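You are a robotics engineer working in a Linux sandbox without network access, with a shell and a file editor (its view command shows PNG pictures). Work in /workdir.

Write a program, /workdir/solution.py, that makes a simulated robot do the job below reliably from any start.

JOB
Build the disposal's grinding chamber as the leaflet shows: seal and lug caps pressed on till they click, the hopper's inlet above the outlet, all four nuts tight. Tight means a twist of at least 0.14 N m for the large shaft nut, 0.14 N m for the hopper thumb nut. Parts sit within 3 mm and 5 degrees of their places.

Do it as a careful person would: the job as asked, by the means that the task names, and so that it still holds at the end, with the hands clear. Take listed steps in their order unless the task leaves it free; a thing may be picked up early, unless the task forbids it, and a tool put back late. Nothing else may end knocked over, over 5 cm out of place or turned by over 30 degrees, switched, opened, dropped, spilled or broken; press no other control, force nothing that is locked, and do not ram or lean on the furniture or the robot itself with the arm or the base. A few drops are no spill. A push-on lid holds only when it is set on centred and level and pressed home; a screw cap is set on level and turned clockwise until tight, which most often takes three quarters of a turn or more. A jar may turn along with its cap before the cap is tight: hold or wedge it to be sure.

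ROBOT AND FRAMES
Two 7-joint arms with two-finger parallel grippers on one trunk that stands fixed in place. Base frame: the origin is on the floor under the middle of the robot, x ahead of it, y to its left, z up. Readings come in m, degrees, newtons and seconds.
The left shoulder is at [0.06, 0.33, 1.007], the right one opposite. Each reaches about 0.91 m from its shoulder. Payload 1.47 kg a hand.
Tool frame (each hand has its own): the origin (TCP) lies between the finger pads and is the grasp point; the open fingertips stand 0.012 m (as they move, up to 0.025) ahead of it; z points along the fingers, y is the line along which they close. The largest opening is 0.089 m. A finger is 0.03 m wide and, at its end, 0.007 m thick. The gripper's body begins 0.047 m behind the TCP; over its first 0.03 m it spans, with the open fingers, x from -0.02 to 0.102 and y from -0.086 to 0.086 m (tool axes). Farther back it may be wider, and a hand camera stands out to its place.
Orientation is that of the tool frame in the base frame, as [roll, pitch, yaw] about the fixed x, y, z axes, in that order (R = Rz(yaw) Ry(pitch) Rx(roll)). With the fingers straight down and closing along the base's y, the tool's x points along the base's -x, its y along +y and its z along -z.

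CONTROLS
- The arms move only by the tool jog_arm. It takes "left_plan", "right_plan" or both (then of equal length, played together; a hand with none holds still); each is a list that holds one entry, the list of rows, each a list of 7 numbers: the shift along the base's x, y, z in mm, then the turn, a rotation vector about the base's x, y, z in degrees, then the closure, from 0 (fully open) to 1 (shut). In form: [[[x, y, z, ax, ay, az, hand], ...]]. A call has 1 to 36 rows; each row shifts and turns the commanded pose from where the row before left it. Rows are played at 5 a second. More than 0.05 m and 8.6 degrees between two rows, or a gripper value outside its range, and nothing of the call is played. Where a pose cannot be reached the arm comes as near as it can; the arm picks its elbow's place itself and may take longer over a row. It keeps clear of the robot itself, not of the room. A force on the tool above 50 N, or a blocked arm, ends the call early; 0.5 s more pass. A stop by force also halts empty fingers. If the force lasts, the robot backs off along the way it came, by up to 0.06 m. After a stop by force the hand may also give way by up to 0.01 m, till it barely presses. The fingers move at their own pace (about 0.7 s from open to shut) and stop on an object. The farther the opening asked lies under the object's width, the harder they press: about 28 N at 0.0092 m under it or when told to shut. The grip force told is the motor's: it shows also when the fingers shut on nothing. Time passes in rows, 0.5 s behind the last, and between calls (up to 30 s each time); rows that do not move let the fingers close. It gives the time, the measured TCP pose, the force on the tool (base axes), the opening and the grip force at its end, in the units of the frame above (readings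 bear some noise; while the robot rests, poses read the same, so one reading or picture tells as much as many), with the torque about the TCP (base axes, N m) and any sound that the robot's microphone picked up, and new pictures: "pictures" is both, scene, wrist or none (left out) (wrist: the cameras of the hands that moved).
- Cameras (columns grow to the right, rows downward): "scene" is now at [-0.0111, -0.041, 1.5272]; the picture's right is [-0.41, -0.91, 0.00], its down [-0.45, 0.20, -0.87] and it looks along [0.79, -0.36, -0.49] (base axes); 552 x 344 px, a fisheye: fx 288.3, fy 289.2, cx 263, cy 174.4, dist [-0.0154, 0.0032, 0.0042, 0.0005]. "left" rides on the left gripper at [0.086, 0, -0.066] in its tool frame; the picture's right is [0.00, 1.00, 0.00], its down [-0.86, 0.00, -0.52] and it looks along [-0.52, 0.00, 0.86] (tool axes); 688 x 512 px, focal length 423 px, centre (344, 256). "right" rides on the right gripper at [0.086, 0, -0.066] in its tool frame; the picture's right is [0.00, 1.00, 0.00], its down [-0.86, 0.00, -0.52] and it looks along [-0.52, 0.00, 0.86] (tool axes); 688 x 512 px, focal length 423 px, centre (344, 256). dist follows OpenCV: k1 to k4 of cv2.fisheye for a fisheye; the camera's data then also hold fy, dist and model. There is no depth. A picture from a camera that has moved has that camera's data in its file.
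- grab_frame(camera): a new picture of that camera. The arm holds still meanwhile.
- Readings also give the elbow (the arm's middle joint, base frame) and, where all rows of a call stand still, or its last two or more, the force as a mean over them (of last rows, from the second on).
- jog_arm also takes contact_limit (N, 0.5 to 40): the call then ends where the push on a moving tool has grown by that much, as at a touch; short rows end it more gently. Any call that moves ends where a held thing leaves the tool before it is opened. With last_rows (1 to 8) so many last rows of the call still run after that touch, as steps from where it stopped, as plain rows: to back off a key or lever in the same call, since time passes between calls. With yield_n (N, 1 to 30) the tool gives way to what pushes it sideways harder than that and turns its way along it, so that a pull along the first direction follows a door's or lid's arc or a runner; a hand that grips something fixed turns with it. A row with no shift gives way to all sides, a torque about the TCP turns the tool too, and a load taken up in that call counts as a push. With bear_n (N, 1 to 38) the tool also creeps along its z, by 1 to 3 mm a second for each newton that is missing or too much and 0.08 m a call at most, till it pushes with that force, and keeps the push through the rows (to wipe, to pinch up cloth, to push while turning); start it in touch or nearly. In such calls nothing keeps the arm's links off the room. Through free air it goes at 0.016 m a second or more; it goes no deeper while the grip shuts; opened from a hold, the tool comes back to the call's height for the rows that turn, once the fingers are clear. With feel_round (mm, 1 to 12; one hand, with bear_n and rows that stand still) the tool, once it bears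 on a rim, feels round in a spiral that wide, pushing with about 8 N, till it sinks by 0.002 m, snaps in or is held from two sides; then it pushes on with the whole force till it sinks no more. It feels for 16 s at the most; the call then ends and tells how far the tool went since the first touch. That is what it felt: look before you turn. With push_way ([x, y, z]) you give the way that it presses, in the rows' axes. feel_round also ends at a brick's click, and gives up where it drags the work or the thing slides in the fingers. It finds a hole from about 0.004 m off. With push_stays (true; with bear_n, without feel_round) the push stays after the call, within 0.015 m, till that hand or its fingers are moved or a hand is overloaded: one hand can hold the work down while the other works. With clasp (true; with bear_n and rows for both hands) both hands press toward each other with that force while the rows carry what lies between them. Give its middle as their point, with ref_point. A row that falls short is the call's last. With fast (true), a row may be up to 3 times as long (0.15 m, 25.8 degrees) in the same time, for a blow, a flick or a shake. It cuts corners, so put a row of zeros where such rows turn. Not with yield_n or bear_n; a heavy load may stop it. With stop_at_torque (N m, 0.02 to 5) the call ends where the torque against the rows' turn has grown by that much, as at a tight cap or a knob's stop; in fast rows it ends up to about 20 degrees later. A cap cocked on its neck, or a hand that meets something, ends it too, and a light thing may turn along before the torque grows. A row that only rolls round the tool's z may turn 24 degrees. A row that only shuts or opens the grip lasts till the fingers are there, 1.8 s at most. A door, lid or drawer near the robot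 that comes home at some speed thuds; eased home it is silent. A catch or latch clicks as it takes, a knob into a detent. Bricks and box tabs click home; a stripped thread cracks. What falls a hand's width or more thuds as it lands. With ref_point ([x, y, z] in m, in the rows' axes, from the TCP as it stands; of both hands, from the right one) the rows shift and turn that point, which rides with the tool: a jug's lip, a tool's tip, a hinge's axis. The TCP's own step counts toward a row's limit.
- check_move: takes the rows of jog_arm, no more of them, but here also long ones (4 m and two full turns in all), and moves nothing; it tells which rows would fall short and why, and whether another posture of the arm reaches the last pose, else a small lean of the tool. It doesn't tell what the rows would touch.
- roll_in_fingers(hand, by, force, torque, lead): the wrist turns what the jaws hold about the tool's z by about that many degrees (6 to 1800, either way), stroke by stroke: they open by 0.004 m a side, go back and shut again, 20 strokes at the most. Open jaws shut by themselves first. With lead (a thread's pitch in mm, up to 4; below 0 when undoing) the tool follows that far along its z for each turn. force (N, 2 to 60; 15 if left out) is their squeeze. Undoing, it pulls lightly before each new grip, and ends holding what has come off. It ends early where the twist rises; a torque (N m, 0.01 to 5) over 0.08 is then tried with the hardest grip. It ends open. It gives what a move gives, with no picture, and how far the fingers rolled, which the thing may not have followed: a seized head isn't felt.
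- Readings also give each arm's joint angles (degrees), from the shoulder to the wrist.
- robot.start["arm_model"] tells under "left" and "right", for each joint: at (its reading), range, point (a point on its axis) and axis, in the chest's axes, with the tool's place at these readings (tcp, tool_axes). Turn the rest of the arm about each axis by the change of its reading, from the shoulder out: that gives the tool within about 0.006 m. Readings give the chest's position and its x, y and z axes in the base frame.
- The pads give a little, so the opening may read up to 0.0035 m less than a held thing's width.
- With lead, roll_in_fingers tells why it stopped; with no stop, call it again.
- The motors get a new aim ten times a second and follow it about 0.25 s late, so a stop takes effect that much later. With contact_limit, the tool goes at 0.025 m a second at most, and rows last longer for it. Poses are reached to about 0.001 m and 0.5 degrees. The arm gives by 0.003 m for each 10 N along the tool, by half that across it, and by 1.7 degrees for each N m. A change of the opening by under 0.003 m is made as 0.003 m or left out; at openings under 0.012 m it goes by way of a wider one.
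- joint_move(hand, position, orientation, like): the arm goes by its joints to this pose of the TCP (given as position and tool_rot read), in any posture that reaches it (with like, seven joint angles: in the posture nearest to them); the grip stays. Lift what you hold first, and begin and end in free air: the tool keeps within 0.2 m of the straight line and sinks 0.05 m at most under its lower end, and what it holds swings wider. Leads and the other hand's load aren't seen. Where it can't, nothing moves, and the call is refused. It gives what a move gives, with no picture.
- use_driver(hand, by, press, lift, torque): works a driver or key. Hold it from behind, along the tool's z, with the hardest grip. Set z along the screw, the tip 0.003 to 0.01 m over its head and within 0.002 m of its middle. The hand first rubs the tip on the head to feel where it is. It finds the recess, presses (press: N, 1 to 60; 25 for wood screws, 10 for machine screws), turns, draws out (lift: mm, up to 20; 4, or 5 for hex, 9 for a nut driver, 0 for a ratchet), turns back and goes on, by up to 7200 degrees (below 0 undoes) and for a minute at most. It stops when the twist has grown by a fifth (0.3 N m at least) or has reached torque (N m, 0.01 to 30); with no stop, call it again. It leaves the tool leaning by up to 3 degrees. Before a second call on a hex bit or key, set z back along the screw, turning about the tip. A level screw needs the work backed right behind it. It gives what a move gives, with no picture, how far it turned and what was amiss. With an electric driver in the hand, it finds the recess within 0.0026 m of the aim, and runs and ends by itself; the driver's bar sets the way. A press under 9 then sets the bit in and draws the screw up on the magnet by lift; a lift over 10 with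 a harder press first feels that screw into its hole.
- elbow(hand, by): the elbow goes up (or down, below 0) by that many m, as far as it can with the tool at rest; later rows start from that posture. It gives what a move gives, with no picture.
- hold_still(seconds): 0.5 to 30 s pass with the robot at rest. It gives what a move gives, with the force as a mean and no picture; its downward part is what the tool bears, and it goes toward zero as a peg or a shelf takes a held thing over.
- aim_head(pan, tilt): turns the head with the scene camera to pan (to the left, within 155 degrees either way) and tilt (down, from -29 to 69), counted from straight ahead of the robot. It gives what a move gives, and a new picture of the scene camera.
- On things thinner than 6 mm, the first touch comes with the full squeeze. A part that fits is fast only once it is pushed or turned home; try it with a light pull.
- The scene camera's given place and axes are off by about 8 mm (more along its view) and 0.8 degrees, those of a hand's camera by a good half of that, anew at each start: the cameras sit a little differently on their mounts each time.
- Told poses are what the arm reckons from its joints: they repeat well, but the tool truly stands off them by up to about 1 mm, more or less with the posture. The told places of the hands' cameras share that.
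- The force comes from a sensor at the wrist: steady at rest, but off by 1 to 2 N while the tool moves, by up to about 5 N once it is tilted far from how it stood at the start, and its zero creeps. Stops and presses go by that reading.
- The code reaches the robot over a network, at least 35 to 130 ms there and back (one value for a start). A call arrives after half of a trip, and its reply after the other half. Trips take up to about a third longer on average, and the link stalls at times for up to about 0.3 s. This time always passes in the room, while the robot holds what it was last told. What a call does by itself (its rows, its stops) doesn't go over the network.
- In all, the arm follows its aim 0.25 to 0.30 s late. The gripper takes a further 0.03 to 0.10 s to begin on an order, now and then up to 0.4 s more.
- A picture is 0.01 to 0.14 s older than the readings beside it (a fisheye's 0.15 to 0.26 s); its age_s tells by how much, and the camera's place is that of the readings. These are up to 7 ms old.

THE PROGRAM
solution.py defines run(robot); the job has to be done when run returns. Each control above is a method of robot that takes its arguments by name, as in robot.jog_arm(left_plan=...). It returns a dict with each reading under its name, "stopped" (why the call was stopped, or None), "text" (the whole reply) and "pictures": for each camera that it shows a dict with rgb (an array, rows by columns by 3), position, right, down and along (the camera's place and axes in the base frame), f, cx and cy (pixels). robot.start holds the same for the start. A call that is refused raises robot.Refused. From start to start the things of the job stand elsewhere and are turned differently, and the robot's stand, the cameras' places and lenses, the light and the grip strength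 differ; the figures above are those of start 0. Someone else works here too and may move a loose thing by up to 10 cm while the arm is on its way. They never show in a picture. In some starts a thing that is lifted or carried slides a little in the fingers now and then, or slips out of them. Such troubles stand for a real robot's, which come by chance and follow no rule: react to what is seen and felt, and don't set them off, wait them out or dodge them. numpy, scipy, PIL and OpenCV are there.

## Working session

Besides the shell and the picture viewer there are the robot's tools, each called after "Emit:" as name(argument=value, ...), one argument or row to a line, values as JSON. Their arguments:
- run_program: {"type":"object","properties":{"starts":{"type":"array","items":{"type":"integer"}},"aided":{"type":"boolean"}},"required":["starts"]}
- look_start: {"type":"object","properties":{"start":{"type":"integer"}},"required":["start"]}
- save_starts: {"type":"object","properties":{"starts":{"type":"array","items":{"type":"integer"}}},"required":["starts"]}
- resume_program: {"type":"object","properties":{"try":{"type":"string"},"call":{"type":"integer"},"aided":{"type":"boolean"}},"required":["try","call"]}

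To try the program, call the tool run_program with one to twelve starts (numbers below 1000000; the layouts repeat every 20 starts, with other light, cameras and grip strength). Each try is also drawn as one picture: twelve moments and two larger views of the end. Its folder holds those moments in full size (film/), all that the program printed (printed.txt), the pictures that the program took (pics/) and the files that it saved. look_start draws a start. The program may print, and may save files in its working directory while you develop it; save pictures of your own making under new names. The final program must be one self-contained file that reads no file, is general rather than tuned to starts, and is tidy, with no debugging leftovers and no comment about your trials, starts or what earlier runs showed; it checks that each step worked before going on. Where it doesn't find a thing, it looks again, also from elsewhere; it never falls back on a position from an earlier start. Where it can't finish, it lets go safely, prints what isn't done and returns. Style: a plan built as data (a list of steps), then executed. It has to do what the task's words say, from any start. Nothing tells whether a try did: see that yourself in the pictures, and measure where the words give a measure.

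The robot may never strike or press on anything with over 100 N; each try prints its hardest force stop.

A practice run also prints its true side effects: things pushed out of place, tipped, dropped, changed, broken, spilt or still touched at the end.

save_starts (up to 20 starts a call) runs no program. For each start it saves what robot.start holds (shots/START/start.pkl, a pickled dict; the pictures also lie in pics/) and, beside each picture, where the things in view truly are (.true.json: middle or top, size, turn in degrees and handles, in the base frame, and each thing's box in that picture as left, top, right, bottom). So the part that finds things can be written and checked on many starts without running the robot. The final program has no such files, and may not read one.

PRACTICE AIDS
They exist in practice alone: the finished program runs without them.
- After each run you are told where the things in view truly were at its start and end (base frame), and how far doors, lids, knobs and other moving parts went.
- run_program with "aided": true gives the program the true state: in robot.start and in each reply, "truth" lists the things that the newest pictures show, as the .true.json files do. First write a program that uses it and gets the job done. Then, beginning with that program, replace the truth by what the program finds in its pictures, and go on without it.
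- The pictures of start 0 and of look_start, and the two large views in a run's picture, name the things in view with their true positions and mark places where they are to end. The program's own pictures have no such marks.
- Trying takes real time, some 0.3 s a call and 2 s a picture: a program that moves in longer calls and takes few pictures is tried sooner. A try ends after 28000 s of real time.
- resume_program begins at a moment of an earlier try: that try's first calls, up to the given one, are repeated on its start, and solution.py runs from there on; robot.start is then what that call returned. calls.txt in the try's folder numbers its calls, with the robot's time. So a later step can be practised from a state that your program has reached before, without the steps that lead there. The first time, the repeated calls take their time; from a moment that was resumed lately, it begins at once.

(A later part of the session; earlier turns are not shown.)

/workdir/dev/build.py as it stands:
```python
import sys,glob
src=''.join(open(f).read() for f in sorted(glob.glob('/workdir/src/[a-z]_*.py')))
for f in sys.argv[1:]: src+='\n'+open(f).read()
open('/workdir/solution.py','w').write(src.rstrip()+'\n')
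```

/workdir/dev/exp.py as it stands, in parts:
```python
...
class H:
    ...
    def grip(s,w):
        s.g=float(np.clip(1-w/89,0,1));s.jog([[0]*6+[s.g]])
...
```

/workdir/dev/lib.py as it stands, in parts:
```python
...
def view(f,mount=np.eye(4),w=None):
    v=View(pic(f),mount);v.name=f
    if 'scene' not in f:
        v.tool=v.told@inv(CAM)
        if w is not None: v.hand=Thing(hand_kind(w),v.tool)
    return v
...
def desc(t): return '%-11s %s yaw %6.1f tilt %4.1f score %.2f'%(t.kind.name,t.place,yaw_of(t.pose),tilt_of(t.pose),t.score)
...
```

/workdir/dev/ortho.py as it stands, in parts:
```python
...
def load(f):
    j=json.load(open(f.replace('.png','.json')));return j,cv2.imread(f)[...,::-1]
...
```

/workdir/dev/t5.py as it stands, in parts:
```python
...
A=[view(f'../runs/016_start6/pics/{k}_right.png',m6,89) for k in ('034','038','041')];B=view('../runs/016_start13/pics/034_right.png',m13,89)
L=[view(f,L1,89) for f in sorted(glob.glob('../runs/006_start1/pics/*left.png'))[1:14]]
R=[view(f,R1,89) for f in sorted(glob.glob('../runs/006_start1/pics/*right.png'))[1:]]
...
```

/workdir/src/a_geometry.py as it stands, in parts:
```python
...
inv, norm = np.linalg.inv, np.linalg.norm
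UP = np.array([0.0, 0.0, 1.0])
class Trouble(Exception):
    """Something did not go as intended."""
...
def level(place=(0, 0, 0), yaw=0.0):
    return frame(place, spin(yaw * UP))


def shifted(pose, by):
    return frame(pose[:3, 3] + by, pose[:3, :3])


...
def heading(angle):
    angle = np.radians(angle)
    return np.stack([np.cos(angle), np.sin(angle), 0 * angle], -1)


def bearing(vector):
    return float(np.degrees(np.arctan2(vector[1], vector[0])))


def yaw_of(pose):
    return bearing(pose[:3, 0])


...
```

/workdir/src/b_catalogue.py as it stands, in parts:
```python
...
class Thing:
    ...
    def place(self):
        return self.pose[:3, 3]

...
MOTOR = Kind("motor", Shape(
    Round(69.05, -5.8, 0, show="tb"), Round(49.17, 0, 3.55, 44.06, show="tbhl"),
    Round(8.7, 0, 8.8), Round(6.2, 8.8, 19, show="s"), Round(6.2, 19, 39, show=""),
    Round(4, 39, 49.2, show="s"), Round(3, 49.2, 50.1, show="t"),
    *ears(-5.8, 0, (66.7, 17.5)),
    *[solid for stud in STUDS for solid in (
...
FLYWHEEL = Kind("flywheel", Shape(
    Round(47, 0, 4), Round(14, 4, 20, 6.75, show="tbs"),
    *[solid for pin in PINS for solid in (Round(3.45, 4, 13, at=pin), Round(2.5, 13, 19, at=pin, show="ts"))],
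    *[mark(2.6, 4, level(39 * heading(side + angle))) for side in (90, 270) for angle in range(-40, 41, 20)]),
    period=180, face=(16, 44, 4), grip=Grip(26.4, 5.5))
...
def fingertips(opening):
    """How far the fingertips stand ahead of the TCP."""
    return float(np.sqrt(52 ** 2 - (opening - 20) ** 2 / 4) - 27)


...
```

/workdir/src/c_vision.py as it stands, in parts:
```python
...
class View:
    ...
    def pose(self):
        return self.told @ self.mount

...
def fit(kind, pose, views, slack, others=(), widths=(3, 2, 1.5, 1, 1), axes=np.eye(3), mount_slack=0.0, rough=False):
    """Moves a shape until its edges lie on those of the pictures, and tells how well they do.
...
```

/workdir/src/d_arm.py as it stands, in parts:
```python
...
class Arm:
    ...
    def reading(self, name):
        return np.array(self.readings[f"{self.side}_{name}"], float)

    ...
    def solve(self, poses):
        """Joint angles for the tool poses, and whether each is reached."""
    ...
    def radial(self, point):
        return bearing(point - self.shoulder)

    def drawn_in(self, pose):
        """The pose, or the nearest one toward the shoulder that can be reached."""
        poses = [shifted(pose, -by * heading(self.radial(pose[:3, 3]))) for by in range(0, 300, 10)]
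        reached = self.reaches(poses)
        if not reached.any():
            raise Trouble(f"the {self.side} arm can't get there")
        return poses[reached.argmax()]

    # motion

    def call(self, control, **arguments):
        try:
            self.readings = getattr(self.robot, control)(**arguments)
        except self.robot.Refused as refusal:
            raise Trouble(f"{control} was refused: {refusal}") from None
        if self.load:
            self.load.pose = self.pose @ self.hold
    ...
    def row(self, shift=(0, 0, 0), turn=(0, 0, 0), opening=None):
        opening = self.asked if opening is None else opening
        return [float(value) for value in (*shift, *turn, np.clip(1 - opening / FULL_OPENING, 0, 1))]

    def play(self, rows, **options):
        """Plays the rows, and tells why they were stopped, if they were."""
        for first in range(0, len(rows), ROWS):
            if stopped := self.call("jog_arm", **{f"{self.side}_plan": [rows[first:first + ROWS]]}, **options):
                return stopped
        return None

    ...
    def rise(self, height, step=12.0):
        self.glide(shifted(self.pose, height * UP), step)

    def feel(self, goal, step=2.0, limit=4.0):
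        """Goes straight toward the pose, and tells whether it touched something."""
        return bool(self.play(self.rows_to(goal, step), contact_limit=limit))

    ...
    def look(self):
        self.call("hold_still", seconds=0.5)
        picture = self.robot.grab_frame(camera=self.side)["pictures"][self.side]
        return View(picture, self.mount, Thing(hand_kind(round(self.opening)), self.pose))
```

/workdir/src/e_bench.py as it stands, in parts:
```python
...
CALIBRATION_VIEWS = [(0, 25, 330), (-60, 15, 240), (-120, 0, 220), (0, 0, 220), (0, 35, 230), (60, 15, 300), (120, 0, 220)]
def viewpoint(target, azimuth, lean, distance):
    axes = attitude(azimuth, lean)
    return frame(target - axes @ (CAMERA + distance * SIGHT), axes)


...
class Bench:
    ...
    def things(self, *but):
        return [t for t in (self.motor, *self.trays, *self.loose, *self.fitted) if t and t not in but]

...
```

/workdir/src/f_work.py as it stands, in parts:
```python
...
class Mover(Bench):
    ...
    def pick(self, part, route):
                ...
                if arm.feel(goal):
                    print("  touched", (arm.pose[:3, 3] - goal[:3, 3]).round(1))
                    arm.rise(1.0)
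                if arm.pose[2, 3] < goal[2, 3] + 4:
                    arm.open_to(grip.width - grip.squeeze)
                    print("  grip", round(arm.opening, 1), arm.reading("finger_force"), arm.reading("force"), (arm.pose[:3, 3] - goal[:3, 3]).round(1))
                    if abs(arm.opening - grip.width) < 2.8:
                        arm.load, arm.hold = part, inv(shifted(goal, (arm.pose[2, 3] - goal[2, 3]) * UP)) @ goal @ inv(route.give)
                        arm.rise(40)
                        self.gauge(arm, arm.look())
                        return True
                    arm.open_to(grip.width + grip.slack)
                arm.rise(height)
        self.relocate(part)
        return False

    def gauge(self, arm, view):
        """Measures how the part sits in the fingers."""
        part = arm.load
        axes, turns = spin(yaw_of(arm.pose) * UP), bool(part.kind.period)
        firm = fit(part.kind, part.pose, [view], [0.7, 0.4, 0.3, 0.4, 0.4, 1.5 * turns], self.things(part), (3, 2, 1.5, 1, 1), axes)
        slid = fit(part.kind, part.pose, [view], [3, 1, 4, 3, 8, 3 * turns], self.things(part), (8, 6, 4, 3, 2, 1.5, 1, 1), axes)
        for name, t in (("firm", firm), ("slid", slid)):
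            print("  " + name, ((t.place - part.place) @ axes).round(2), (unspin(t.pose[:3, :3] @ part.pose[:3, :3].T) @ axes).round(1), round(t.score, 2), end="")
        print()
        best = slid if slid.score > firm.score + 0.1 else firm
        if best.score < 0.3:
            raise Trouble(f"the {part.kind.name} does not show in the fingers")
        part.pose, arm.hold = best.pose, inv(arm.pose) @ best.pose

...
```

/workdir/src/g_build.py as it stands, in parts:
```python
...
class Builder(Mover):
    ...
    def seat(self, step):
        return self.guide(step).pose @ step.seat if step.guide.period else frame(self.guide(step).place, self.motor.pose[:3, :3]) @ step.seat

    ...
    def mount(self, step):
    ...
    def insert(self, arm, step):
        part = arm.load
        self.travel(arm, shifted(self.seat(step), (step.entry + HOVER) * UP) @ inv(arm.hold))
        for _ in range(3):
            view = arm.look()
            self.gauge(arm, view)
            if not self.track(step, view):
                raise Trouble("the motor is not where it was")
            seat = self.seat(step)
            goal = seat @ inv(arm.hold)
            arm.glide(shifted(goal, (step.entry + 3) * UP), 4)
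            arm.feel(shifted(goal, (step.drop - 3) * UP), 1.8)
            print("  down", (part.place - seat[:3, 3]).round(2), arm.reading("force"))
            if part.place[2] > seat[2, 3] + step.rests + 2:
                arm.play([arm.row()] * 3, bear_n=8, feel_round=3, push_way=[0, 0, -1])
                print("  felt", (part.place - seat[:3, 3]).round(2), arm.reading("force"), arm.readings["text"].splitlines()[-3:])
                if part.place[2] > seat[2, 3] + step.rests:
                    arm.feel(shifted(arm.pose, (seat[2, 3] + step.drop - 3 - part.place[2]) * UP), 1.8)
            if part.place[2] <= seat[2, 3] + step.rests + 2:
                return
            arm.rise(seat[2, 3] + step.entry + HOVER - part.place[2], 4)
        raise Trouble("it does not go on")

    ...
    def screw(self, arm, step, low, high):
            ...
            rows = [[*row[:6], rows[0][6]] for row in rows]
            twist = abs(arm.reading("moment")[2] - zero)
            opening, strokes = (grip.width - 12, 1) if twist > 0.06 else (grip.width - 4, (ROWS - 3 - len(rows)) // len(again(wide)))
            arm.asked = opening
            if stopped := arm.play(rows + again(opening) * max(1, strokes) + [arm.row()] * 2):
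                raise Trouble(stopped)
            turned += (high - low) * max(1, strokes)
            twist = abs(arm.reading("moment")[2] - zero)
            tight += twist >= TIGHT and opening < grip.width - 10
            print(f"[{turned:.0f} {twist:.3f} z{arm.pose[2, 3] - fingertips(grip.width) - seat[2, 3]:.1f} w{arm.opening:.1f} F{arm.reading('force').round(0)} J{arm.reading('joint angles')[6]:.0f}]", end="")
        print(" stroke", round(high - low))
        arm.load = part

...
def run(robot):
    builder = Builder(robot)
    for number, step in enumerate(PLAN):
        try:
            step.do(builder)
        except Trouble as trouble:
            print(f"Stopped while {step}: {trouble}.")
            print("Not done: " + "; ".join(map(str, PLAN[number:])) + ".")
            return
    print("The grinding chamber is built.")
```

View /tmp/m.png

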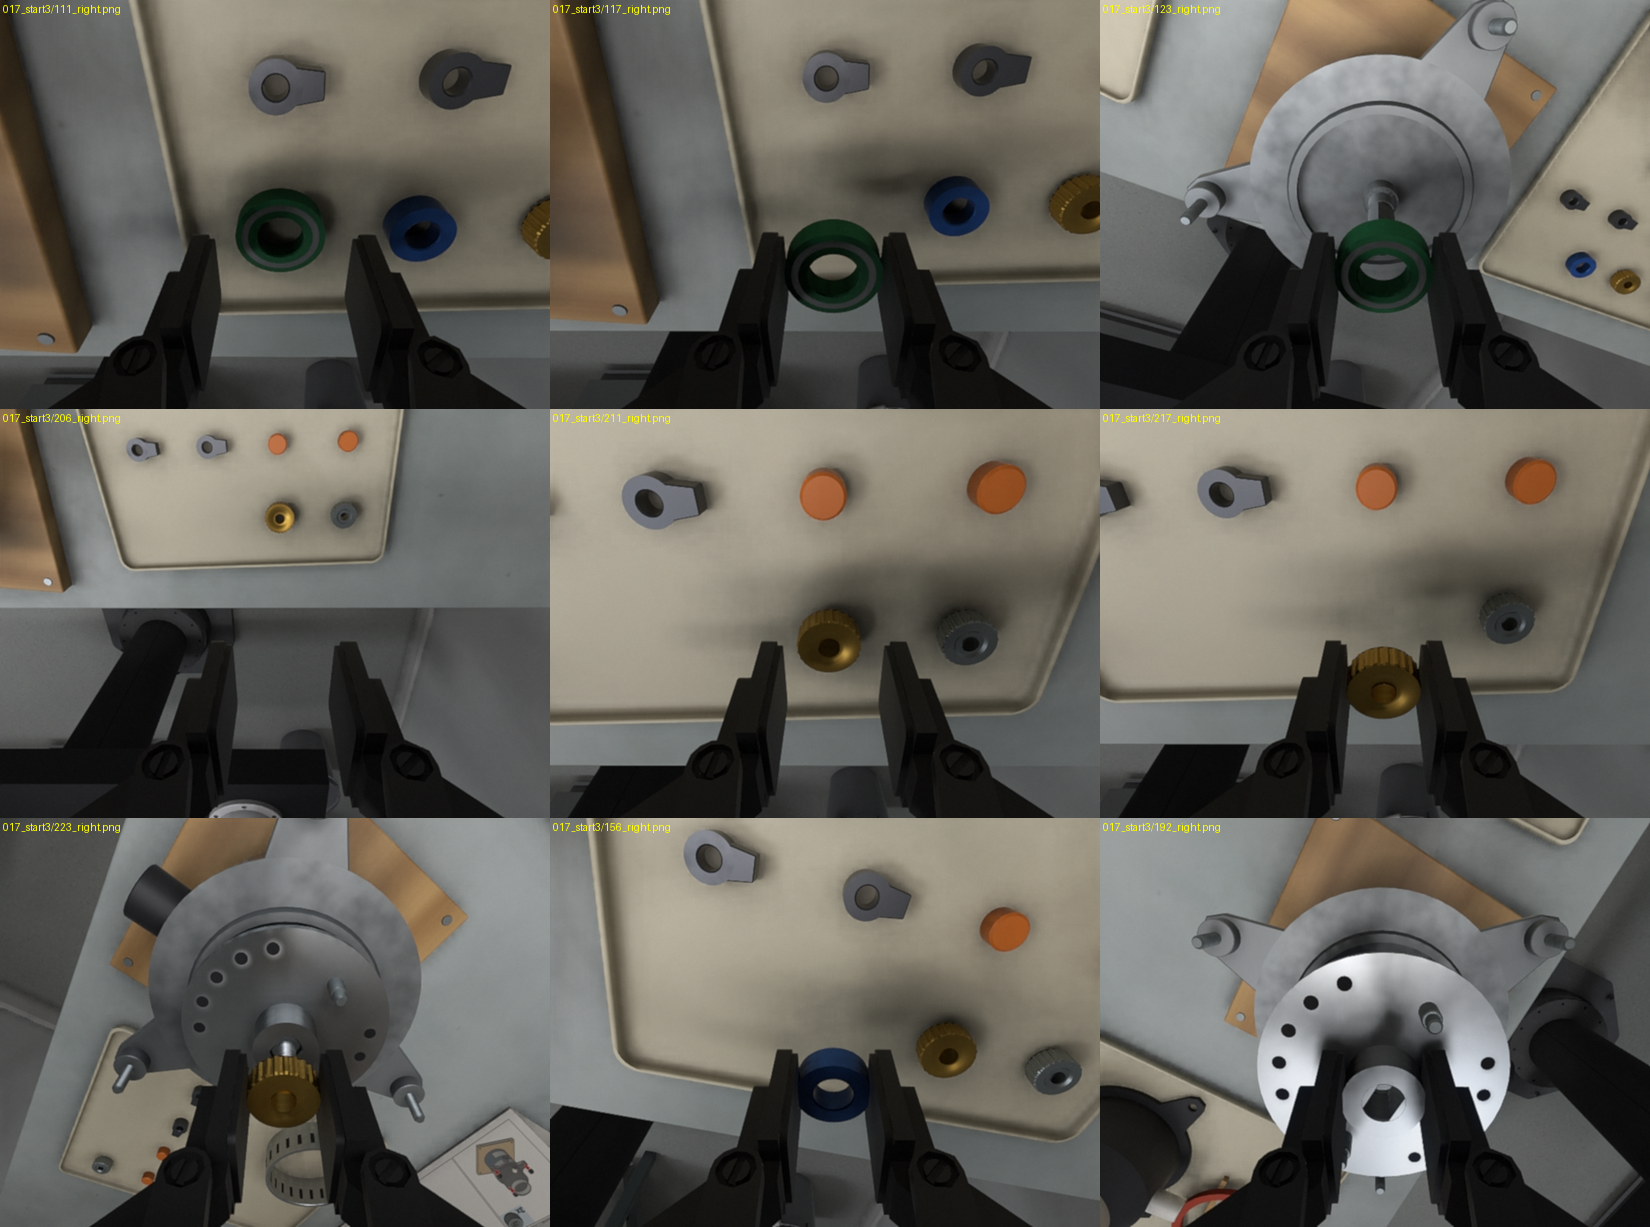

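```bash
cd /workdir; ls runs/017_start3 runs | tr '\n' ' '; sed -n 186,204p runs/017_start3/calls.txt | tr '\n' ';'; python3 - <<'EOF'
from PIL import Image
import numpy as np
ims=[]
for n,b in (('175',(200,150,500,450)),('179',(200,150,500,450)),('192',(200,200,500,500)),('201',(200,150,500,450)),('162',(250,150,450,350)),('170',(250,200,450,400))):
    im=Image.open(f'/workdir/runs/017_start3/pics/{n}_right.png').convert('RGB').crop(b).resize((560,560),Image.LANCZOS)
    ims.append(Image.fromarray(((np.array(im)/255.)**.7*255).astype('uint8')))
M=Image.new('RGB',(1680,1120))
for k,i in enumerate(ims): M.paste(i,(k%3*560,k//3*560))
M.save('/tmp/m.png')
EOF
python3 -c "
import json;d=json.load(open('/workdir/shots/3/pics/000_right.true.json'));print(json.dumps(d)[:900])"
```

```text
runs: 002_start1 003_start1 004_start1 005_start0 005_start1 005_start6 006_start1 007_start1 008_start0 008_start1 008_start6 008_start8 009_start1 010_start1 011_start1 012_start1 013_start1 014_start14 015_start0 015_start13 015_start6 015_start8 016_start13 016_start6 017_start1 017_start3  runs/017_start3: calls.txt film film.png pics printed.txt solution.py 186 291.1 s grab_frame;187 293.5 s jog_arm;188 296.2 s joint_move;189 297.2 s jog_arm;190 298.3 s hold_still;191 298.4 s grab_frame;192 299.7 s jog_arm;193 301.8 s jog_arm;194 304.4 s jog_arm;195 310.9 s jog_arm;196 317.1 s jog_arm;197 323.3 s jog_arm;198 329.5 s jog_arm;199 336.0 s jog_arm;200 342.2 s jog_arm;201 348.6 s jog_arm;202 354.8 s jog_arm;203 360.9 s jog_arm;204 367.1 s jog_arm;{"time_s": 0.0, "things": [{"name": "compact disposal motor", "centre": [0.679, -0.068, 0.825], "size": [0.2, 0.203, 0.171], "yaw": -95.0, "tilt": 0, "foot_top_z": [0.74, 0.911], "box": [475, 231, 688, 419]}, {"name": "shaft spacer", "centre": [0.573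, -0.329, 0.749], "size": [0.026, 0.025, 0.01], "yaw": -88.0, "tilt": 0, "foot_top_z": [0.744, 0.754], "box": [357, 224, 380, 248]}, {"name": "flywheel", "centre": [0.794, -0.414, 0.754], "size": [0.094, 0.094, 0.02], "yaw": -88.0, "tilt": 0, "foot_top_z": [0.744, 0.764], "box": [271, 347, 337, 396]}, {"name": "swivel lug", "centre": [0.629, -0.275, 0.748], "size": [0.024, 0.017, 0.009], "yaw": -88.0, "tilt": 0, "foot_top_z": [0.744, 0.753], "box": [402, 269, 423, 285]}, {"name": "swivel lug", "centre": [0.631, -0.33, 0.748], "size": [0.024, 0.017, 0.009], "yaw": -88.0, "tilt": 0, "foot_top_z": [0.744, 0.753], "box": [356, 270, 376, 286]}, {"
```

View /tmp/m.png

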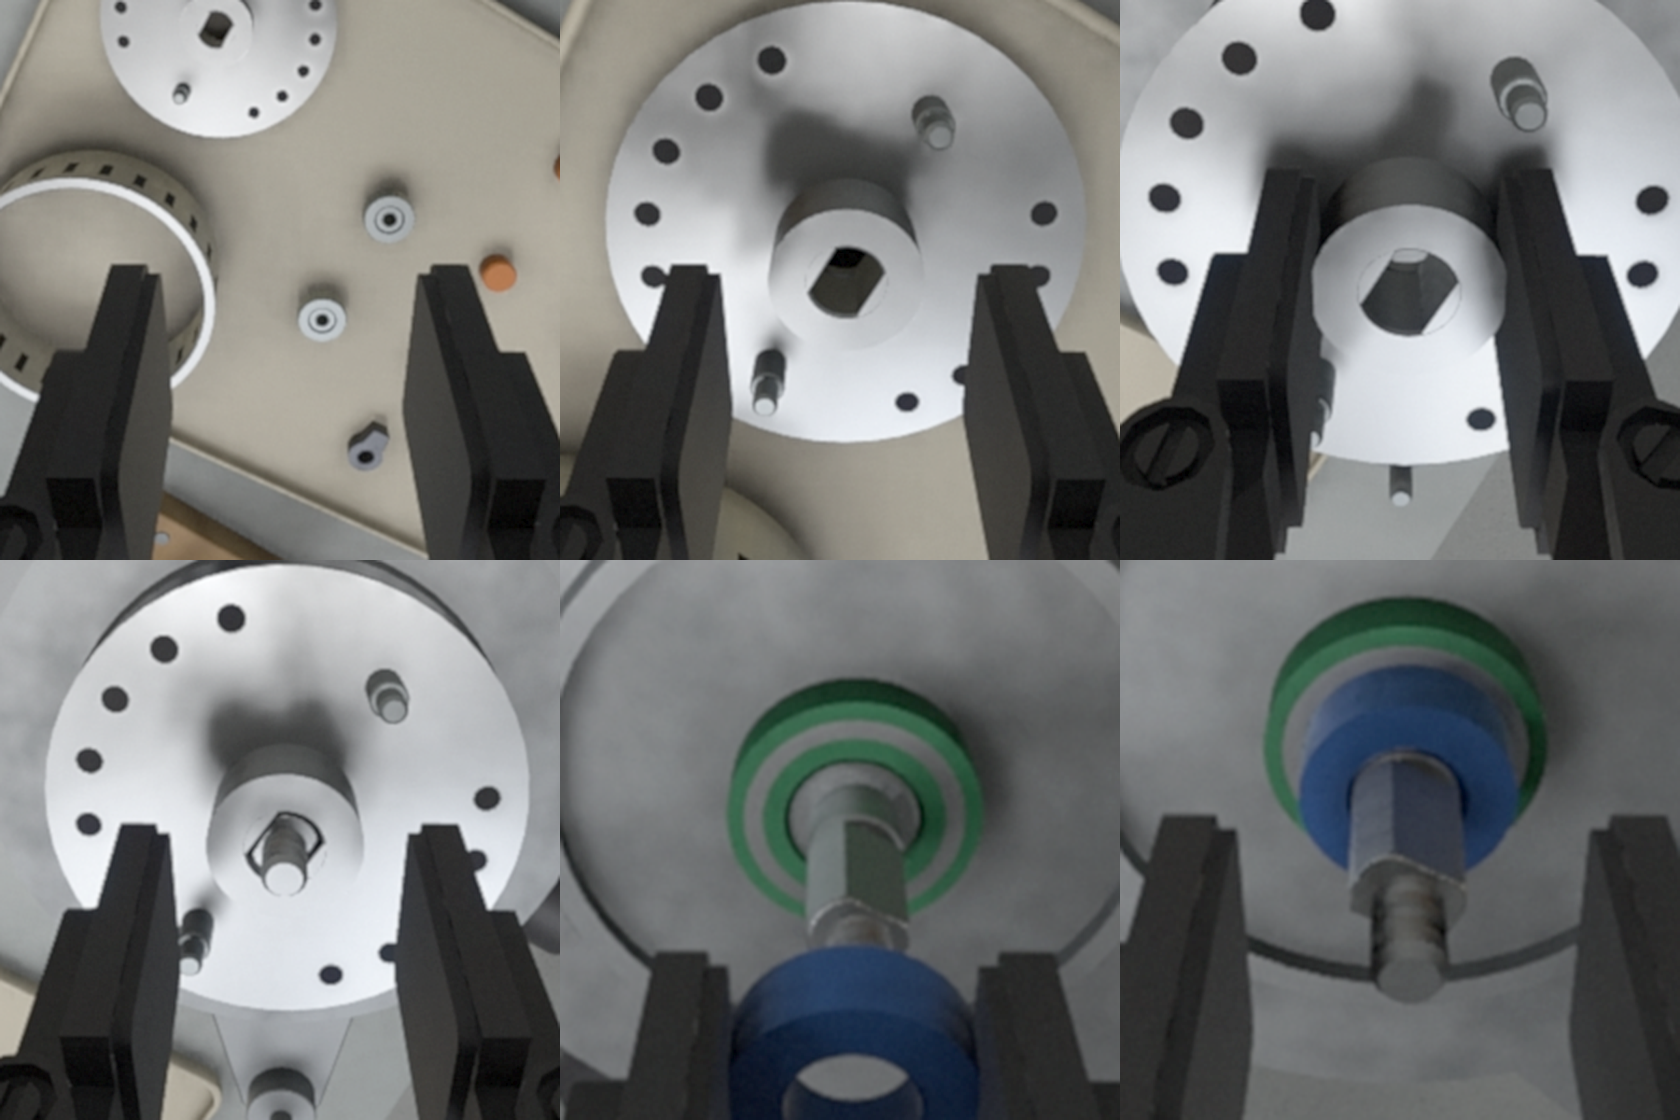

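```bash
cd /workdir/dev; cat > x_log.py <<'EOF'
import pickle as _pk, traceback as _tb
_LOG, _B = [], []
class _Logged:
    def __init__(s, r): s.r = r; s.start = r.start; s.Refused = r.Refused; s.n = 0; _LOG.append(dict(name='start', n=0, reply=s.slim(r.start)))
    def slim(s, o): return {**o, 'pictures': {k: {a: b for a, b in p.items() if a != 'rgb'} for k, p in (o.get('pictures') or {}).items()}}
    def __getattr__(s, name):
        def f(**k):
            s.n += 1
            e = dict(name=name, n=s.n, args=k); _LOG.append(e)
            o = getattr(s.r, name)(**k); e['reply'] = s.slim(o)
            if name == 'grab_frame' and _B:
                b = _B[0]; arm = b.arms[k['camera'] == 'right']
                e['state'] = dict(things=[(t.kind.name, t.pose.copy(), t is arm.load, t in b.fitted) for t in b.things()], mount=arm.mount.copy(), hold=arm.hold.copy(), tool=arm.pose, opening=arm.opening, where=[f.name for f in _tb.extract_stack()[-6:-2]])
            return o
        return f
_init = Builder.__init__
def _i(s, r): _init(s, r); _B[:] = [s]
Builder.__init__ = _i
_run = run
def run(robot):
    try: _run(_Logged(robot))
    finally: _pk.dump(_LOG, open('log.pkl', 'wb'))
EOF
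python3 - <<'EOF'
from lib import *
class R: start=pickle.load(open('/workdir/shots/1/start.pkl','rb'))
a=Arm(R,'left');p=np.array([375,305,752.])
for turn,lean,d in CALIBRATION_VIEWS:
    T=viewpoint(p,a.radial(p)+turn,lean,d);print(turn,T[:3,3],*a.solve(T))
    for z in (1000,1030,1060): print('    ',*a.solve(shifted(T,(z-T[2,3])*UP)))
EOF
```

```text
0 [327.77 308.76 985.88] [[  4.56 -69.12   0.   169.1    0.02  55.02  -0.03]] [ True]
     [[  4.56 -68.81   0.   166.71   0.02  57.1   -0.03]] [ True]
     [[  4.56 -67.7    0.   161.47   0.02  61.23  -0.03]] [ True]
     [[  4.55 -66.13   0.   156.05   0.02  65.08  -0.03]] [ True]
-60 [365.38 325.22 902.04] [[ -7.52 -32.16   0.   159.24  18.82  49.77 -83.93]] [ True]
     [[ -9.19 -38.64   0.   146.94  15.53  68.16 -79.14]] [ True]
     [[ -9.56 -39.02   0.   142.32  15.09  73.08 -78.1 ]] [ True]
     [[ -9.89 -38.83   0.   137.36  14.79  77.77 -77.16]] [ True]
-120 [370.12 297.92 884.66] [[   5.95  -24.66    0.    155.21    0.     49.46 -118.63]] [ True]
     [[   5.95  -32.53    0.    141.08    0.     71.45 -118.63]] [ True]
     [[   5.95  -32.9     0.    136.43    0.     76.47 -118.63]] [ True]
     [[   5.95  -32.72    0.    131.41    0.     81.31 -118.63]] [ True]
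0 [383.57 304.32 884.66] [[  4.57 -21.77   0.   152.94   0.    48.83  -0.01]] [ True]
     [[  4.57 -29.77   0.   139.16   0.    70.61  -0.02]] [ True]
     [[  4.57 -30.23   0.   134.58   0.    75.65  -0.02]] [ True]
     [[  4.57 -30.14   0.   129.62   0.    80.52  -0.02]] [ True]
0 [304.52 310.62 875.46] [[   4.55 -113.      0.    178.      0.03   70.81   -0.04]] [False]
     [[  4.55 -90.9    0.   176.48   0.03  59.42  -0.04]] [ True]
     [[  4.54 -87.22   0.   170.87   0.03  61.35  -0.04]] [ True]
     [[  4.54 -83.73   0.   165.21   0.03  63.52  -0.04]] [ True]
60 [368.48 295.53 961.05] [[ 15.64 -36.39   0.   152.04 -16.35  60.4   78.69]] [ True]
     [[ 16.19 -37.95   0.   146.64 -15.44  67.24  77.11]] [ True]
     [[ 16.55 -38.37   0.   142.04 -14.98  72.17  76.06]] [ True]
     [[ 16.88 -38.22   0.   137.11 -14.66  76.88  75.11]] [ True]
120 [371.31 312.77 884.66] [[  3.21 -24.68   0.   155.22   0.    49.46 118.62]] [ True]
     [[  3.21 -32.55   0.   141.09   0.    71.45 118.62]] [ True]
     [[  3.21 -32.92   0.   136.44   0.    76.48 118.62]] [ True]
     [[  3.21 -32.74   0.   131.42   0.    81.32 118.62]] [ True]
```

```bash
cd /workdir && python3 - <<'EOF'
f='src/d_arm.py';s=open(f).read()
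a=s.index('    def drawn_in(');b=s.index('    # motion')
s=s[:a]+'''    def drawn_in(self, pose):
        """The pose, or the nearest one toward or away from the shoulder that can be reached with ease."""
        poses = [shifted(pose, by * heading(self.radial(pose[:3, 3]))) for by in sorted(range(-300, 150, 10), key=abs)]
        joints, reached = self.solve(poses)
        reached &= joints[:, 3] < 165
        if not reached.any():
            raise Trouble(f"the {self.side} arm can't get there")
        return poses[reached.argmax()]

'''+s[b:]
open(f,'w').write(s)
f='src/f_work.py';s=open(f).read()
s=s.replace("best = slid if slid.score > firm.score + 0.1 else firm","best = firm")
s=s.replace("""                        arm.rise(40)
                        self.gauge(arm, arm.look())
""","""                        self.gauge(arm, arm.look())
                        arm.rise(40)
                        self.gauge(arm, arm.look())
""")
open(f,'w').write(s)
f='src/g_build.py';s=open(f).read()
s=s.replace('''            if part.place[2] > seat[2, 3] + step.rests + 2:
                arm.play([arm.row()] * 3, bear_n=8, feel_round=3, push_way=[0, 0, -1])
                print("  felt", (part.place - seat[:3, 3]).round(2), arm.reading("force"), arm.readings["text"].splitlines()[-3:])
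''','''            if part.place[2] > seat[2, 3] + step.rests + 1:
                arm.feel(shifted(arm.pose, (seat[2, 3] + step.drop - 3 - part.place[2]) * UP), 1.5, 6)
                print("  again", (part.place - seat[:3, 3]).round(2), arm.reading("force"))
            if part.place[2] > seat[2, 3] + step.rests + 2:
                arm.play([arm.row()] * 3, bear_n=8, feel_round=3, push_way=[0, 0, -1])
                print("  felt", (part.place - seat[:3, 3]).round(2), arm.reading("force"), arm.readings["stopped"][:90])
''')
s=s.replace('''            tight += twist''','''            if arm.opening < grip.width - 2.8:
                raise Trouble("the nut is not between the fingers")
            tight += twist''')
s=s.replace('''print(f"[{turned:.0f} {twist:.3f} z{arm.pose[2, 3] - fingertips(grip.width) - seat[2, 3]:.1f} w{arm.opening:.1f} F{arm.reading('force').round(0)} J{arm.reading('joint angles')[6]:.0f}]", end="")''',
'''print(f"[{turned:.0f} {twist:.2f} z{arm.pose[2, 3] - fingertips(grip.width) - seat[2, 3]:.1f} F{norm(arm.reading('force')):.0f}]", end="")''')
s=s.replace('''    print("The grinding chamber is built.")''','''    print("The grinding chamber is built.")''')
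open(f,'w').write(s)
EOF
cat >> dev/x_log.py <<'EOF'
import builtins as _bi
_out = open('out.txt', 'w')
def print(*a, **k):
    _bi.print(*a, **k, file=_out, flush=True)
    if str(a[0] if a else '').startswith(('Stopped', 'The ', 'fitting')): _bi.print(*a, **k)
EOF
python3 dev/build.py dev/x_log.py
```

```text
(no output)
```

Emit:
run_program(
  starts=[1,3],
  aided=true,
)

```text
start 1: the program ran to its end; ended at 77 s after 49 calls; force stops 0; side effects: none; picture: runs/018_start1/film.png
truly, at the start (base frame, m): compact disposal motor middle [0.447, -0.023, 0.825], turned -93.0 degrees; shaft spacer middle [0.288, -0.281, 0.749], turned -90.0 degrees; flywheel middle [0.506, -0.374, 0.754], turned -90.0 degrees; swivel lug middle [0.347, -0.229, 0.748], turned -90.0 degrees; swivel lug middle [0.346, -0.285, 0.748], turned -90.0 degrees; grind ring middle [0.503, -0.252, 0.762], turned -90.0 degrees; body gasket middle [0.375, 0.305, 0.756], turned -92.0 degrees; hopper middle [0.525, 0.247, 0.796], turned -92.0 degrees; shaft seal middle [0.289, -0.225, 0.748], turned -90.0 degrees; large shaft nut middle [0.288, -0.337, 0.75], turned -90.0 degrees; lug cap middle [0.346, -0.338, 0.749], turned -90.0 degrees; lug cap middle [0.346, -0.394, 0.749], turned -90.0 degrees; hopper thumb nut middle [0.288, -0.393, 0.75], turned -90.0 degrees; hopper thumb nut middle [0.404, -0.282, 0.75], turned -90.0 degrees; hopper thumb nut middle [0.404, -0.338, 0.75], turned -90.0 degrees; flywheel tray middle [0.406, -0.31, 0.745], turned -90.0 degrees
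truly, at the end (base frame, m): compact disposal motor middle [0.447, -0.023, 0.825], turned -93.0 degrees; shaft spacer middle [0.288, -0.281, 0.749], turned -90.0 degrees; flywheel middle [0.506, -0.374, 0.754], turned -90.0 degrees; swivel lug middle [0.347, -0.229, 0.748], turned -90.0 degrees; swivel lug middle [0.346, -0.285, 0.748], turned -90.0 degrees; grind ring middle [0.503, -0.252, 0.762], turned -90.0 degrees; body gasket middle [0.375, 0.305, 0.756], turned -92.0 degrees; hopper middle [0.525, 0.247, 0.796], turned -92.0 degrees; shaft seal middle [0.289, -0.225, 0.748], turned -90.0 degrees; large shaft nut middle [0.288, -0.337, 0.75], turned -90.0 degrees; lug cap middle [0.346, -0.338, 0.749], turned -90.0 degrees; lug cap middle [0.346, -0.394, 0.749], turned -90.0 degrees; hopper thumb nut middle [0.288, -0.393, 0.75], turned -90.0 degrees; hopper thumb nut middle [0.404, -0.282, 0.75], turned -90.0 degrees; hopper thumb nut middle [0.404, -0.338, 0.75], turned -90.0 degrees; hopper tray middle [0.463, 0.267, 0.746], turned -92.0 degrees
Stopped while finding the hopper tray: the left arm can't get there.

start 3: the program ran to its end; ended at 387 s after 212 calls; force stops 0; side effects: none; picture: runs/018_start3/film.png
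truly, at the start (base frame, m): compact disposal motor middle [0.679, -0.068, 0.825], turned -95.0 degrees; shaft spacer middle [0.573, -0.329, 0.749], turned -88.0 degrees; flywheel middle [0.794, -0.414, 0.754], turned -88.0 degrees; swivel lug middle [0.629, -0.275, 0.748], turned -88.0 degrees; swivel lug middle [0.631, -0.33, 0.748], turned -88.0 degrees; grind ring middle [0.786, -0.292, 0.762], turned -88.0 degrees; body gasket middle [0.642, 0.255, 0.756], turned -96.0 degrees; hopper middle [0.788, 0.187, 0.796], turned -96.0 degrees; shaft seal middle [0.571, -0.273, 0.748], turned -88.0 degrees; large shaft nut middle [0.575, -0.385, 0.75], turned -88.0 degrees; lug cap middle [0.633, -0.383, 0.749], turned -88.0 degrees; lug cap middle [0.635, -0.439, 0.749], turned -88.0 degrees; hopper thumb nut middle [0.577, -0.441, 0.75], turned -88.0 degrees; hopper thumb nut middle [0.689, -0.325, 0.75], turned -88.0 degrees; hopper thumb nut middle [0.691, -0.381, 0.75], turned -88.0 degrees; flywheel tray middle [0.692, -0.353, 0.745], turned -88.0 degrees
truly, at the end (base frame, m): compact disposal motor middle [0.603, -0.07, 0.825], turned -96.0 degrees; flywheel middle [0.602, -0.071, 0.89], turned -103.0 degrees; grind ring middle [0.786, -0.292, 0.762], turned -88.0 degrees; body gasket middle [0.642, 0.255, 0.756], turned -96.0 degrees; hopper middle [0.788, 0.187, 0.796], turned -96.0 degrees; large shaft nut middle [0.602, -0.07, 0.908], turned 101.0 degrees; flywheel tray middle [0.692, -0.353, 0.745], turned -88.0 degrees; hopper tray middle [0.728, 0.211, 0.746], turned -96.0 degrees
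fitting a shaft nut: the nut is not between the fingers
Stopped while fitting a shaft nut: the nut is not between the fingers.
```

```bash
cd /workdir; cut -c1-330 runs/018_start3/out.txt | tail -42; cat > dev/calls.py <<'EOF'
from lib import *
def load(run): return pickle.load(open(f'/workdir/runs/{run}/log.pkl','rb'))
def show(L,a=0,b=9999):
    for e in L:
        if not a<=e['n']<=b or 'reply' not in e or e['n']==0: continue
        k=e['args'];o=e['reply'];h='left' if 'left_plan' in k or k.get('hand')=='left' or k.get('camera')=='left' else 'right'
        if e['name']=='hold_still': continue
        rows=k.get(h+'_plan',[[]])[0];T=Rotation.from_euler('xyz',o[h+'_tool_rot'],degrees=True).as_matrix()
        print(e['n'],'%.0f'%o['clock'],e['name'][:5],h[0],len(rows) or '',np.sum(rows,0)[:6].round(1) if rows else '',{a:b for a,b in k.items() if a in('contact_limit','bear_n','feel_round')} or '','->',(1000*np.array(o[h+'_position'])).round(1),'az%.0f'%bearing(T[:,0]),'w%.1f'%(1000*o[h+'_opening']),'F',np.array(o[h+'_force']),'M%.2f'%o[h+'_moment'][2],(o['stopped'] or '')[:110],*[l for l in o['text'].splitlines() if 'heard' in l])
if __name__=='__main__': show(load(sys.argv[1]),*map(int,sys.argv[2:]))
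EOF
cd dev; python3 calls.py 018_start3 200 | cut -c1-260;  python3 calls.py 018_start1 38 | cut -c1-260; cat ../runs/018_start1/out.txt | head -3
```

```text
  spot [ 0.38 -0.17  0.92] 0.0 0.96
  spot [-0.28 -0.05 -0.  ] 0.0 0.9
  grip 33.9 3.8 [0.1 0.1 0.7] [-0.6 -0.3  0.6]
  firm [ 0.69  0.46 -0.35] [ 0.1 -0.2  0. ] 0.56  slid [-3.88 -0.39 -4.41] [ 0.5 -3.3 -0. ] 0.61
  firm [-0.37  0.21 -0.16] [ 0.2 -0.1 -0. ] 0.57  slid [-4.32 -0.58 -4.23] [ 0.4  2.4 -0. ] 0.73
  firm [-0.5   0.09 -0.04] [-0.  0. -0.] 0.54  slid [-4.37 -0.69 -3.88] [ 0.2  2.6 -0. ] 0.69
  track motor [-0.09  0.15 -0.8 ] -0.06 0.79
  down [-0.12  0.76  0.93] [ 0.1 -0.1  0.7]
  press True [0.8 0.7 0.4] [-9.9 -5.3 25.4]
  CONFIRM [ 0.04 -0.5  -0.32] -0.0 0.94
PICK shaft spacer right cost 0.2 lean 0 az 15 186.6
  spot [ 0.21 -0.15  0.12] 0.0 0.93
  spot [-0.61 -0.13 -0.  ] -0.0 0.76
  grip 25.2 28.0 [0.2 0.  0.1] [ 0.1 -0.4  0.2]
  firm [-0.3  -0.15 -0.05] [0.  0.1 0. ] 0.73  slid [-1.28 -0.2  -1.  ] [0.3 0.9 0. ] 0.77
  firm [-0.3  -0.38 -0.1 ] [ 0.2 -0.1  0. ] 0.75  slid [-0.73 -0.33 -0.55] [0.7 0.5 0. ] 0.75
  firm [-0.17  0.26 -0.02] [0.  0.1 0. ] 0.68  slid [-1.02  0.29 -0.77] [-0.4  2.9  0. ] 0.79
  track motor [-0.08  0.05 -0.11] 0.01 0.79
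  down [-0.4  -0.21 -0.35] [-0.7 -0.7  2.5]
  CONFIRM [ 0.16 -0.15 -0.24] 0.0 0.82
PICK flywheel right cost 13.4 lean 10 az -59 223.0
  spot [-0.13  0.24  1.69] 0.5 0.74
  spot [-0.05  0.19 -0.83] 0.0 0.87
  grip 27.3 27.5 [-1.4  0.9  1.5] [-0.9 -0.1  0.7]
  firm [ 0.19 -0.26  0.11] [ 0.2  0.1 -0.8] 0.83  slid [ 0.19 -0.26  0.12] [ 0.2  0.1 -0.8] 0.83
  firm [ 0.   -0.16  0.08] [ 0.   0.1 -0.1] 0.83  slid [ 0.01 -0.16  0.09] [ 0.   0.1 -0.1] 0.82
  firm [-0.18  0.04  0.04] [-0.2 -0.  -0. ] 0.78  slid [-0.18  0.03  0.06] [-0.2 -0.  -0. ] 0.78
  track motor [ 0.47 -0.13  0.21] 0.02 0.85
  down [0.45 0.   0.59] [-0.1  0.4 -2.1]
  CONFIRM [ 0.33 -0.29  0.63] -0.1 0.9
PICK shaft nut right cost 1.9 lean 0 az 0 260.2
  spot [ 0.03 -0.35  0.22] 0.0 0.65
  spot [ 0.79  0.05 -0.  ] 0.0 0.49
  grip 26.1 27.5 [-0.6 -0.6  0. ] [-0.   0.1  0.3]
  firm [-0.38 -0.32 -0.33] [ 0.1 -0.1 -0. ] 0.61  slid [-1.94 -0.39 -1.74] [ 0.  -2.7  0. ] 0.79
  firm [-0.44 -0.04 -0.14] [-0.  -0.2 -0. ] 0.46  slid [-3.58 -0.03 -3.34] [ 0.4 -0.8  0. ] 0.62
  firm [-0.14  0.5  -0.17] [-0.1 -0.2 -0. ] 0.46  slid [-5.23  0.6  -4.73] [-0.6  0.6  0. ] 0.78
  track motor [-0.   -0.26 -0.21] -0.01 0.73
  down [0.35 0.32 8.18] [-0.3 -0.1  0. ]
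[360 0.01 z8.7 F4][540 0.02 z7.8 F4][720 0.01 z8.1 F3][900 0.02 z6.7 F4][1080 0.01 z6.4 F5][1260 0.01 z6.1 F5][1440 0.01 z4.8 F7][1620 0.00 z5.0 F5][1800 0.00 z3.8 F8][1980 0.04 z3.2 F13][2160 0.01 z2.5 F13][2340 0.17 z0.9 F14][2520 0.04 z2.7 F19]fitting a shaft nut: the nut is not between the fingers
Stopped while fitting a shaft nut: the nut is not between the fingers.
Not done: fitting a shaft nut; fitting a swivel lug; fitting a swivel lug; fitting a lug cap; fitting a lug cap; fitting a grind ring; fitting a body gasket; fitting a hopper; fitting a thumb nut; fitting a thumb nut; fitting a thumb nut; pushing the motor back to its place; clearing the hands.
200 306 jog_a r 24 [-0.4  0.1 -0.4 -0.1  0.1 -0.1]  -> [612.9 -84.2 932.1] az-58 w26.1 F [ 3.5 -1.6  0. ] M0.01 
201 312 jog_a r 24 [-0.4  0.4 -0.2  0.1  0.1 -0.5]  -> [612.  -82.9 932.4] az-58 w24.9 F [ 2.5 -0.5  0. ] M0.00 
202 319 jog_a r 24 [ 0.5 -0.9 -1.1 -0.  -0.1  0.3]  -> [612.7 -84.  931. ] az-58 w24.9 F [4.  0.  0.1] M0.01 
203 325 jog_a r 24 [-0.2  0.2 -0.3  0.1  0.1 -0.2]  -> [612.7 -84.1 930.7] az-58 w24.9 F [4.6 0.  0. ] M0.00 
204 332 jog_a r 24 [-0.2  0.3 -0.6 -0.1  0.1 -0.1]  -> [613.1 -84.5 930.4] az-58 w24.9 F [ 4.9 -0.8  0.1] M0.00 
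205 339 jog_a r 24 [-0.6  0.7 -1.   0.2  0.1 -0.1]  -> [613.2 -85.3 929.1] az-58 w24.9 F [ 6.9 -1.8  0. ] M0.00 
206 346 jog_a r 24 [-0.7  1.5 -0.3 -0.2  0.2  0.3]  -> [612.5 -83.5 929.3] az-58 w24.9 F [ 3.7 -2.7  0.6] M-0.01 
207 352 jog_a r 24 [ 0.  -0.3 -1.1  0.2 -0.2  0.1]  -> [613.9 -86.3 928.1] az-58 w24.9 F [ 7.8 -3.3  0. ] M-0.01 
208 359 jog_a r 24 [-1.4  2.5 -0.5 -0.   0.2  0. ]  -> [614.3 -87.  927.5] az-58 w24.9 F [10.5 -6.9 -0.1] M-0.05 
209 366 jog_a r 24 [-1.8  3.2 -0.6  0.1  0.2  0.5]  -> [610.6 -87.1 926.8] az-58 w24.9 F [  3.3 -12.5   0.4] M0.00 
210 373 jog_a r 24 [ 1.9  3.3 -0.5  0.3 -0.3 -0.1]  -> [609.2 -80.9 925.2] az-57 w24.9 F [ -5.2 -12.8   2.5] M0.16 
211 379 jog_a r 24 [ 3.3 -2.9  1.1  0.1 -0.7 -0.8]  -> [602.2 -67.4 927. ] az-57 w24.9 F [-18.5   2.5   4.4] M-0.05 
212 387 jog_a r 27 [ 10.3 -16.4  -0.7  -1.1  -1.1  -1.3]  -> [621.4 -91.1 926.4] az-59 w21.6 F [-0.2  0.1  0. ] M-0.02 
CAL right [2.36 0.32 6.35] [-0.33  0.04 -0.16] [444.79 -23.25 860.71] -93.3 0.89
Stopped while finding the hopper tray: the left arm can't get there.
Not done: finding the hopper tray; drawing the motor within reach; fitting a shaft seal; fitting a shaft spacer; fitting a flywheel; fitting a shaft nut; fitting a swivel lug; fitting a swivel lug; fitting a lug cap; fitting a lug cap; fitting a grind ring; fitting a body gasket; fitting a hopper; fitting a thumb nut; fitting a thumb nut; fitting a thumb nut; pushing the motor back to its place; clearing the hands.Traceback (most recent call last):
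  File "/workdir/dev/calls.py", line 10, in <module>
    if __name__=='__main__': show(load(sys.argv[1]),*map(int,sys.argv[2:]))
                             ~~~~^^^^^^^^^^^^^^^^^^^^^^^^^^^^^^^^^^^^^^^^^^
  File "/workdir/dev/calls.py", line 8, in show
    rows=k.get(h+'_plan',[[]])[0];T=Rotation.from_euler('xyz',o[h+'_tool_rot'],degrees=True).as_matrix()
                                                              ~^^^^^^^^^^^^^^^
KeyError: 'left_tool_rot'
```

```bash
cd /workdir/dev; sed -i "s/if e\['name'\]=='hold_still': continue/if e['name'] in('hold_still','grab_frame'): continue/" calls.py; python3 calls.py 018_start1 34 | cut -c1-200; python3 - <<'EOF'
from calls import *
L=load('018_start1');e=[e for e in L if 'state' in e][-1];print(e['state']['where']);[print(n,p[:3,3],round(yaw_of(p))) for n,p,_,_ in e['state']['things']]
EOF
ls ../runs/01[0-3]_start1/pics/*.png | tr '\n' ' ' | sed 's/..\/runs\///g; s/_start1\/pics//g'
```

```text
36 62 joint l    -> [367.8 326.6 971.7] az-64 w88.7 F [0.2 0.5 0.2] M0.00 
37 63 jog_a l 4 [ -0.   -0.  -74.2  -0.1   0.   -0.2]  -> [367.2 326.4 896.4] az-65 w88.7 F [0.4 0.1 0.3] M0.00 
40 66 jog_a l 4 [ 0.   0.  74.5  0.   0.   0. ]  -> [367.5 326.5 971.2] az-64 w88.7 F [-0.1  0.3  0.5] M0.01 
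41 67 joint l    -> [372.9 299.7 967.8] az-124 w88.7 F [-0.1  0.2  0.3] M-0.01 
42 69 jog_a l 4 [ -0.3  -0.4 -87.7   0.    0.    0.2]  -> [372.1 298.4 880.3] az-124 w88.7 F [-0.3 -0.1  0.5] M0.01 
45 72 jog_a l 4 [ 0.   0.  87.3  0.   0.   0. ]  -> [371.7 298.9 967. ] az-124 w88.7 F [-0.2  0.2 -0.1] M0.00 
46 75 joint l    -> [386.1 305.7 967.6] az-4 w88.7 F [-0.1 -0.1  0.8] M0.00 
47 76 jog_a l 4 [ -0.    0.1 -87.5   0.1  -0.1   0.1]  -> [386.4 305.8 880.2] az-4 w88.7 F [0.3 0.  0.3] M0.01 
['run', 'do', 'survey', 'calibrate']
motor [444.79 -23.25 860.71] -93
parts tray [ 407.27 -311.33  739.71] 90
hopper tray [466.18 267.45 737.09] -92
grind ring [ 502.12 -252.36  744.07] 0
flywheel [ 506.06 -374.4   743.43] 90
shaft seal [ 288.11 -225.89  743.71] 0
shaft spacer [ 288.16 -281.86  743.71] 0
shaft nut [ 288.07 -338.09  743.71] 0
lug cap [ 346.86 -338.08  743.71] 0
lug cap [ 346.34 -393.96  743.71] 0
swivel lug [ 346.11 -282.14  743.71] -92
swivel lug [ 346.2  -226.    743.71] -92
thumb nut [ 404.07 -282.12  743.71] 0
thumb nut [ 404.01 -338.22  743.71] 0
thumb nut [ 287.81 -393.73  743.71] 0
body gasket [377.49 306.41 747.43] 0
010/235_right.png 010/238_right.png 010/243_right.png 010/250_left.png 010/254_left.png 010/257_left.png 010/262_left.png 010/265_left.png 010/268_left.png 010/271_left.png 011/265_left.png 011/269_left.png 011/272_left.png 011/275_left.png 011/280_left.png 011/285_left.png 011/288_left.png 011/293_left.png 011/296_left.png 011/300_left.png 012/309_left.png 012/312_left.png 012/325_right.png 012/328_right.png 012/331_right.png 012/334_right.png 012/336_right.png 012/338_right.png 012/343_right.png 012/347_right.png 013/351_right.png 013/355_right.png 013/359_right.png 013/363_right.png 013/367_right.png 013/381_right.png 
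```

```bash
cd /workdir/dev; python3 - <<'EOF'
from calls import *
L=load('018_start1')
class R: start=L[0]['reply']
a=Arm(R,'left');p=np.array([377.49,306.41,747.43])
T=viewpoint(p,a.radial(p),35,230)
for by in range(0,150,20): print(by,*a.solve(shifted(T,by*heading(a.radial(p)))))
print(a.drawn_in(T)[:3,3])
M=level((444.79,-23.25,860.71),-93.3)
for f in ('010/235','010/238','010/243','011/269','011/272'):
    r,n=f.split('/');side='right' if r=='010' else 'left';v=view(f'../runs/{r}_start1/pics/{n}_{side}.png',R1 if side=='right' else L1)
    m=fit(MOTOR,M,[v],[2,2,1,0,0,2]);fl=fit(FLYWHEEL,m.pose@level((0,0,19)),[v],[1,1,1,0,0,5],widths=(8,6,4,3,2,1.5,1,1));print(f,desc(m),desc(fl))
EOF
grep -n "drawn_in" ../src/*.py
```

```text
0 [[   4.26 -113.      0.    178.      0.03   70.4    -0.04]] [False]
20 [[   4.27 -113.      0.    178.      0.02   64.62   -0.03]] [False]
40 [[   4.27 -113.      0.    178.      0.02   58.99   -0.03]] [False]
60 [[  4.28 -50.29   0.   178.     0.03   7.43  -0.04]] [False]
80 [[  4.29 -36.09   0.   178.     0.05  -1.73  -0.05]] [False]
100 [[  4.3  -27.92   0.   178.     0.07  -5.75  -0.07]] [False]
120 [[  4.31 -22.17   0.   174.83   0.11  -7.67  -0.09]] [ True]
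140 [[  4.33 -17.26   0.   171.01   0.18  -8.75  -0.14]] [ True]
../src/d_arm.py:84:    def drawn_in(self, pose):
../src/e_bench.py:85:        return arm.drawn_in(shifted(pose, lacking * UP)) if lacking > 5 else pose
../src/e_bench.py:103:        self.travel(arm, poses[reached.argmax()] if reached.any() else arm.drawn_in(poses[-1]))
../src/e_bench.py:146:                self.travel(arm, arm.drawn_in(viewpoint(thing.place, arm.radial(thing.place) + turn, lean, distance)))Traceback (most recent call last):
  File "<stdin>", line 7, in <module>
  File "solution.py", line 569, in drawn_in
lib.Trouble: the left arm can't get there
```

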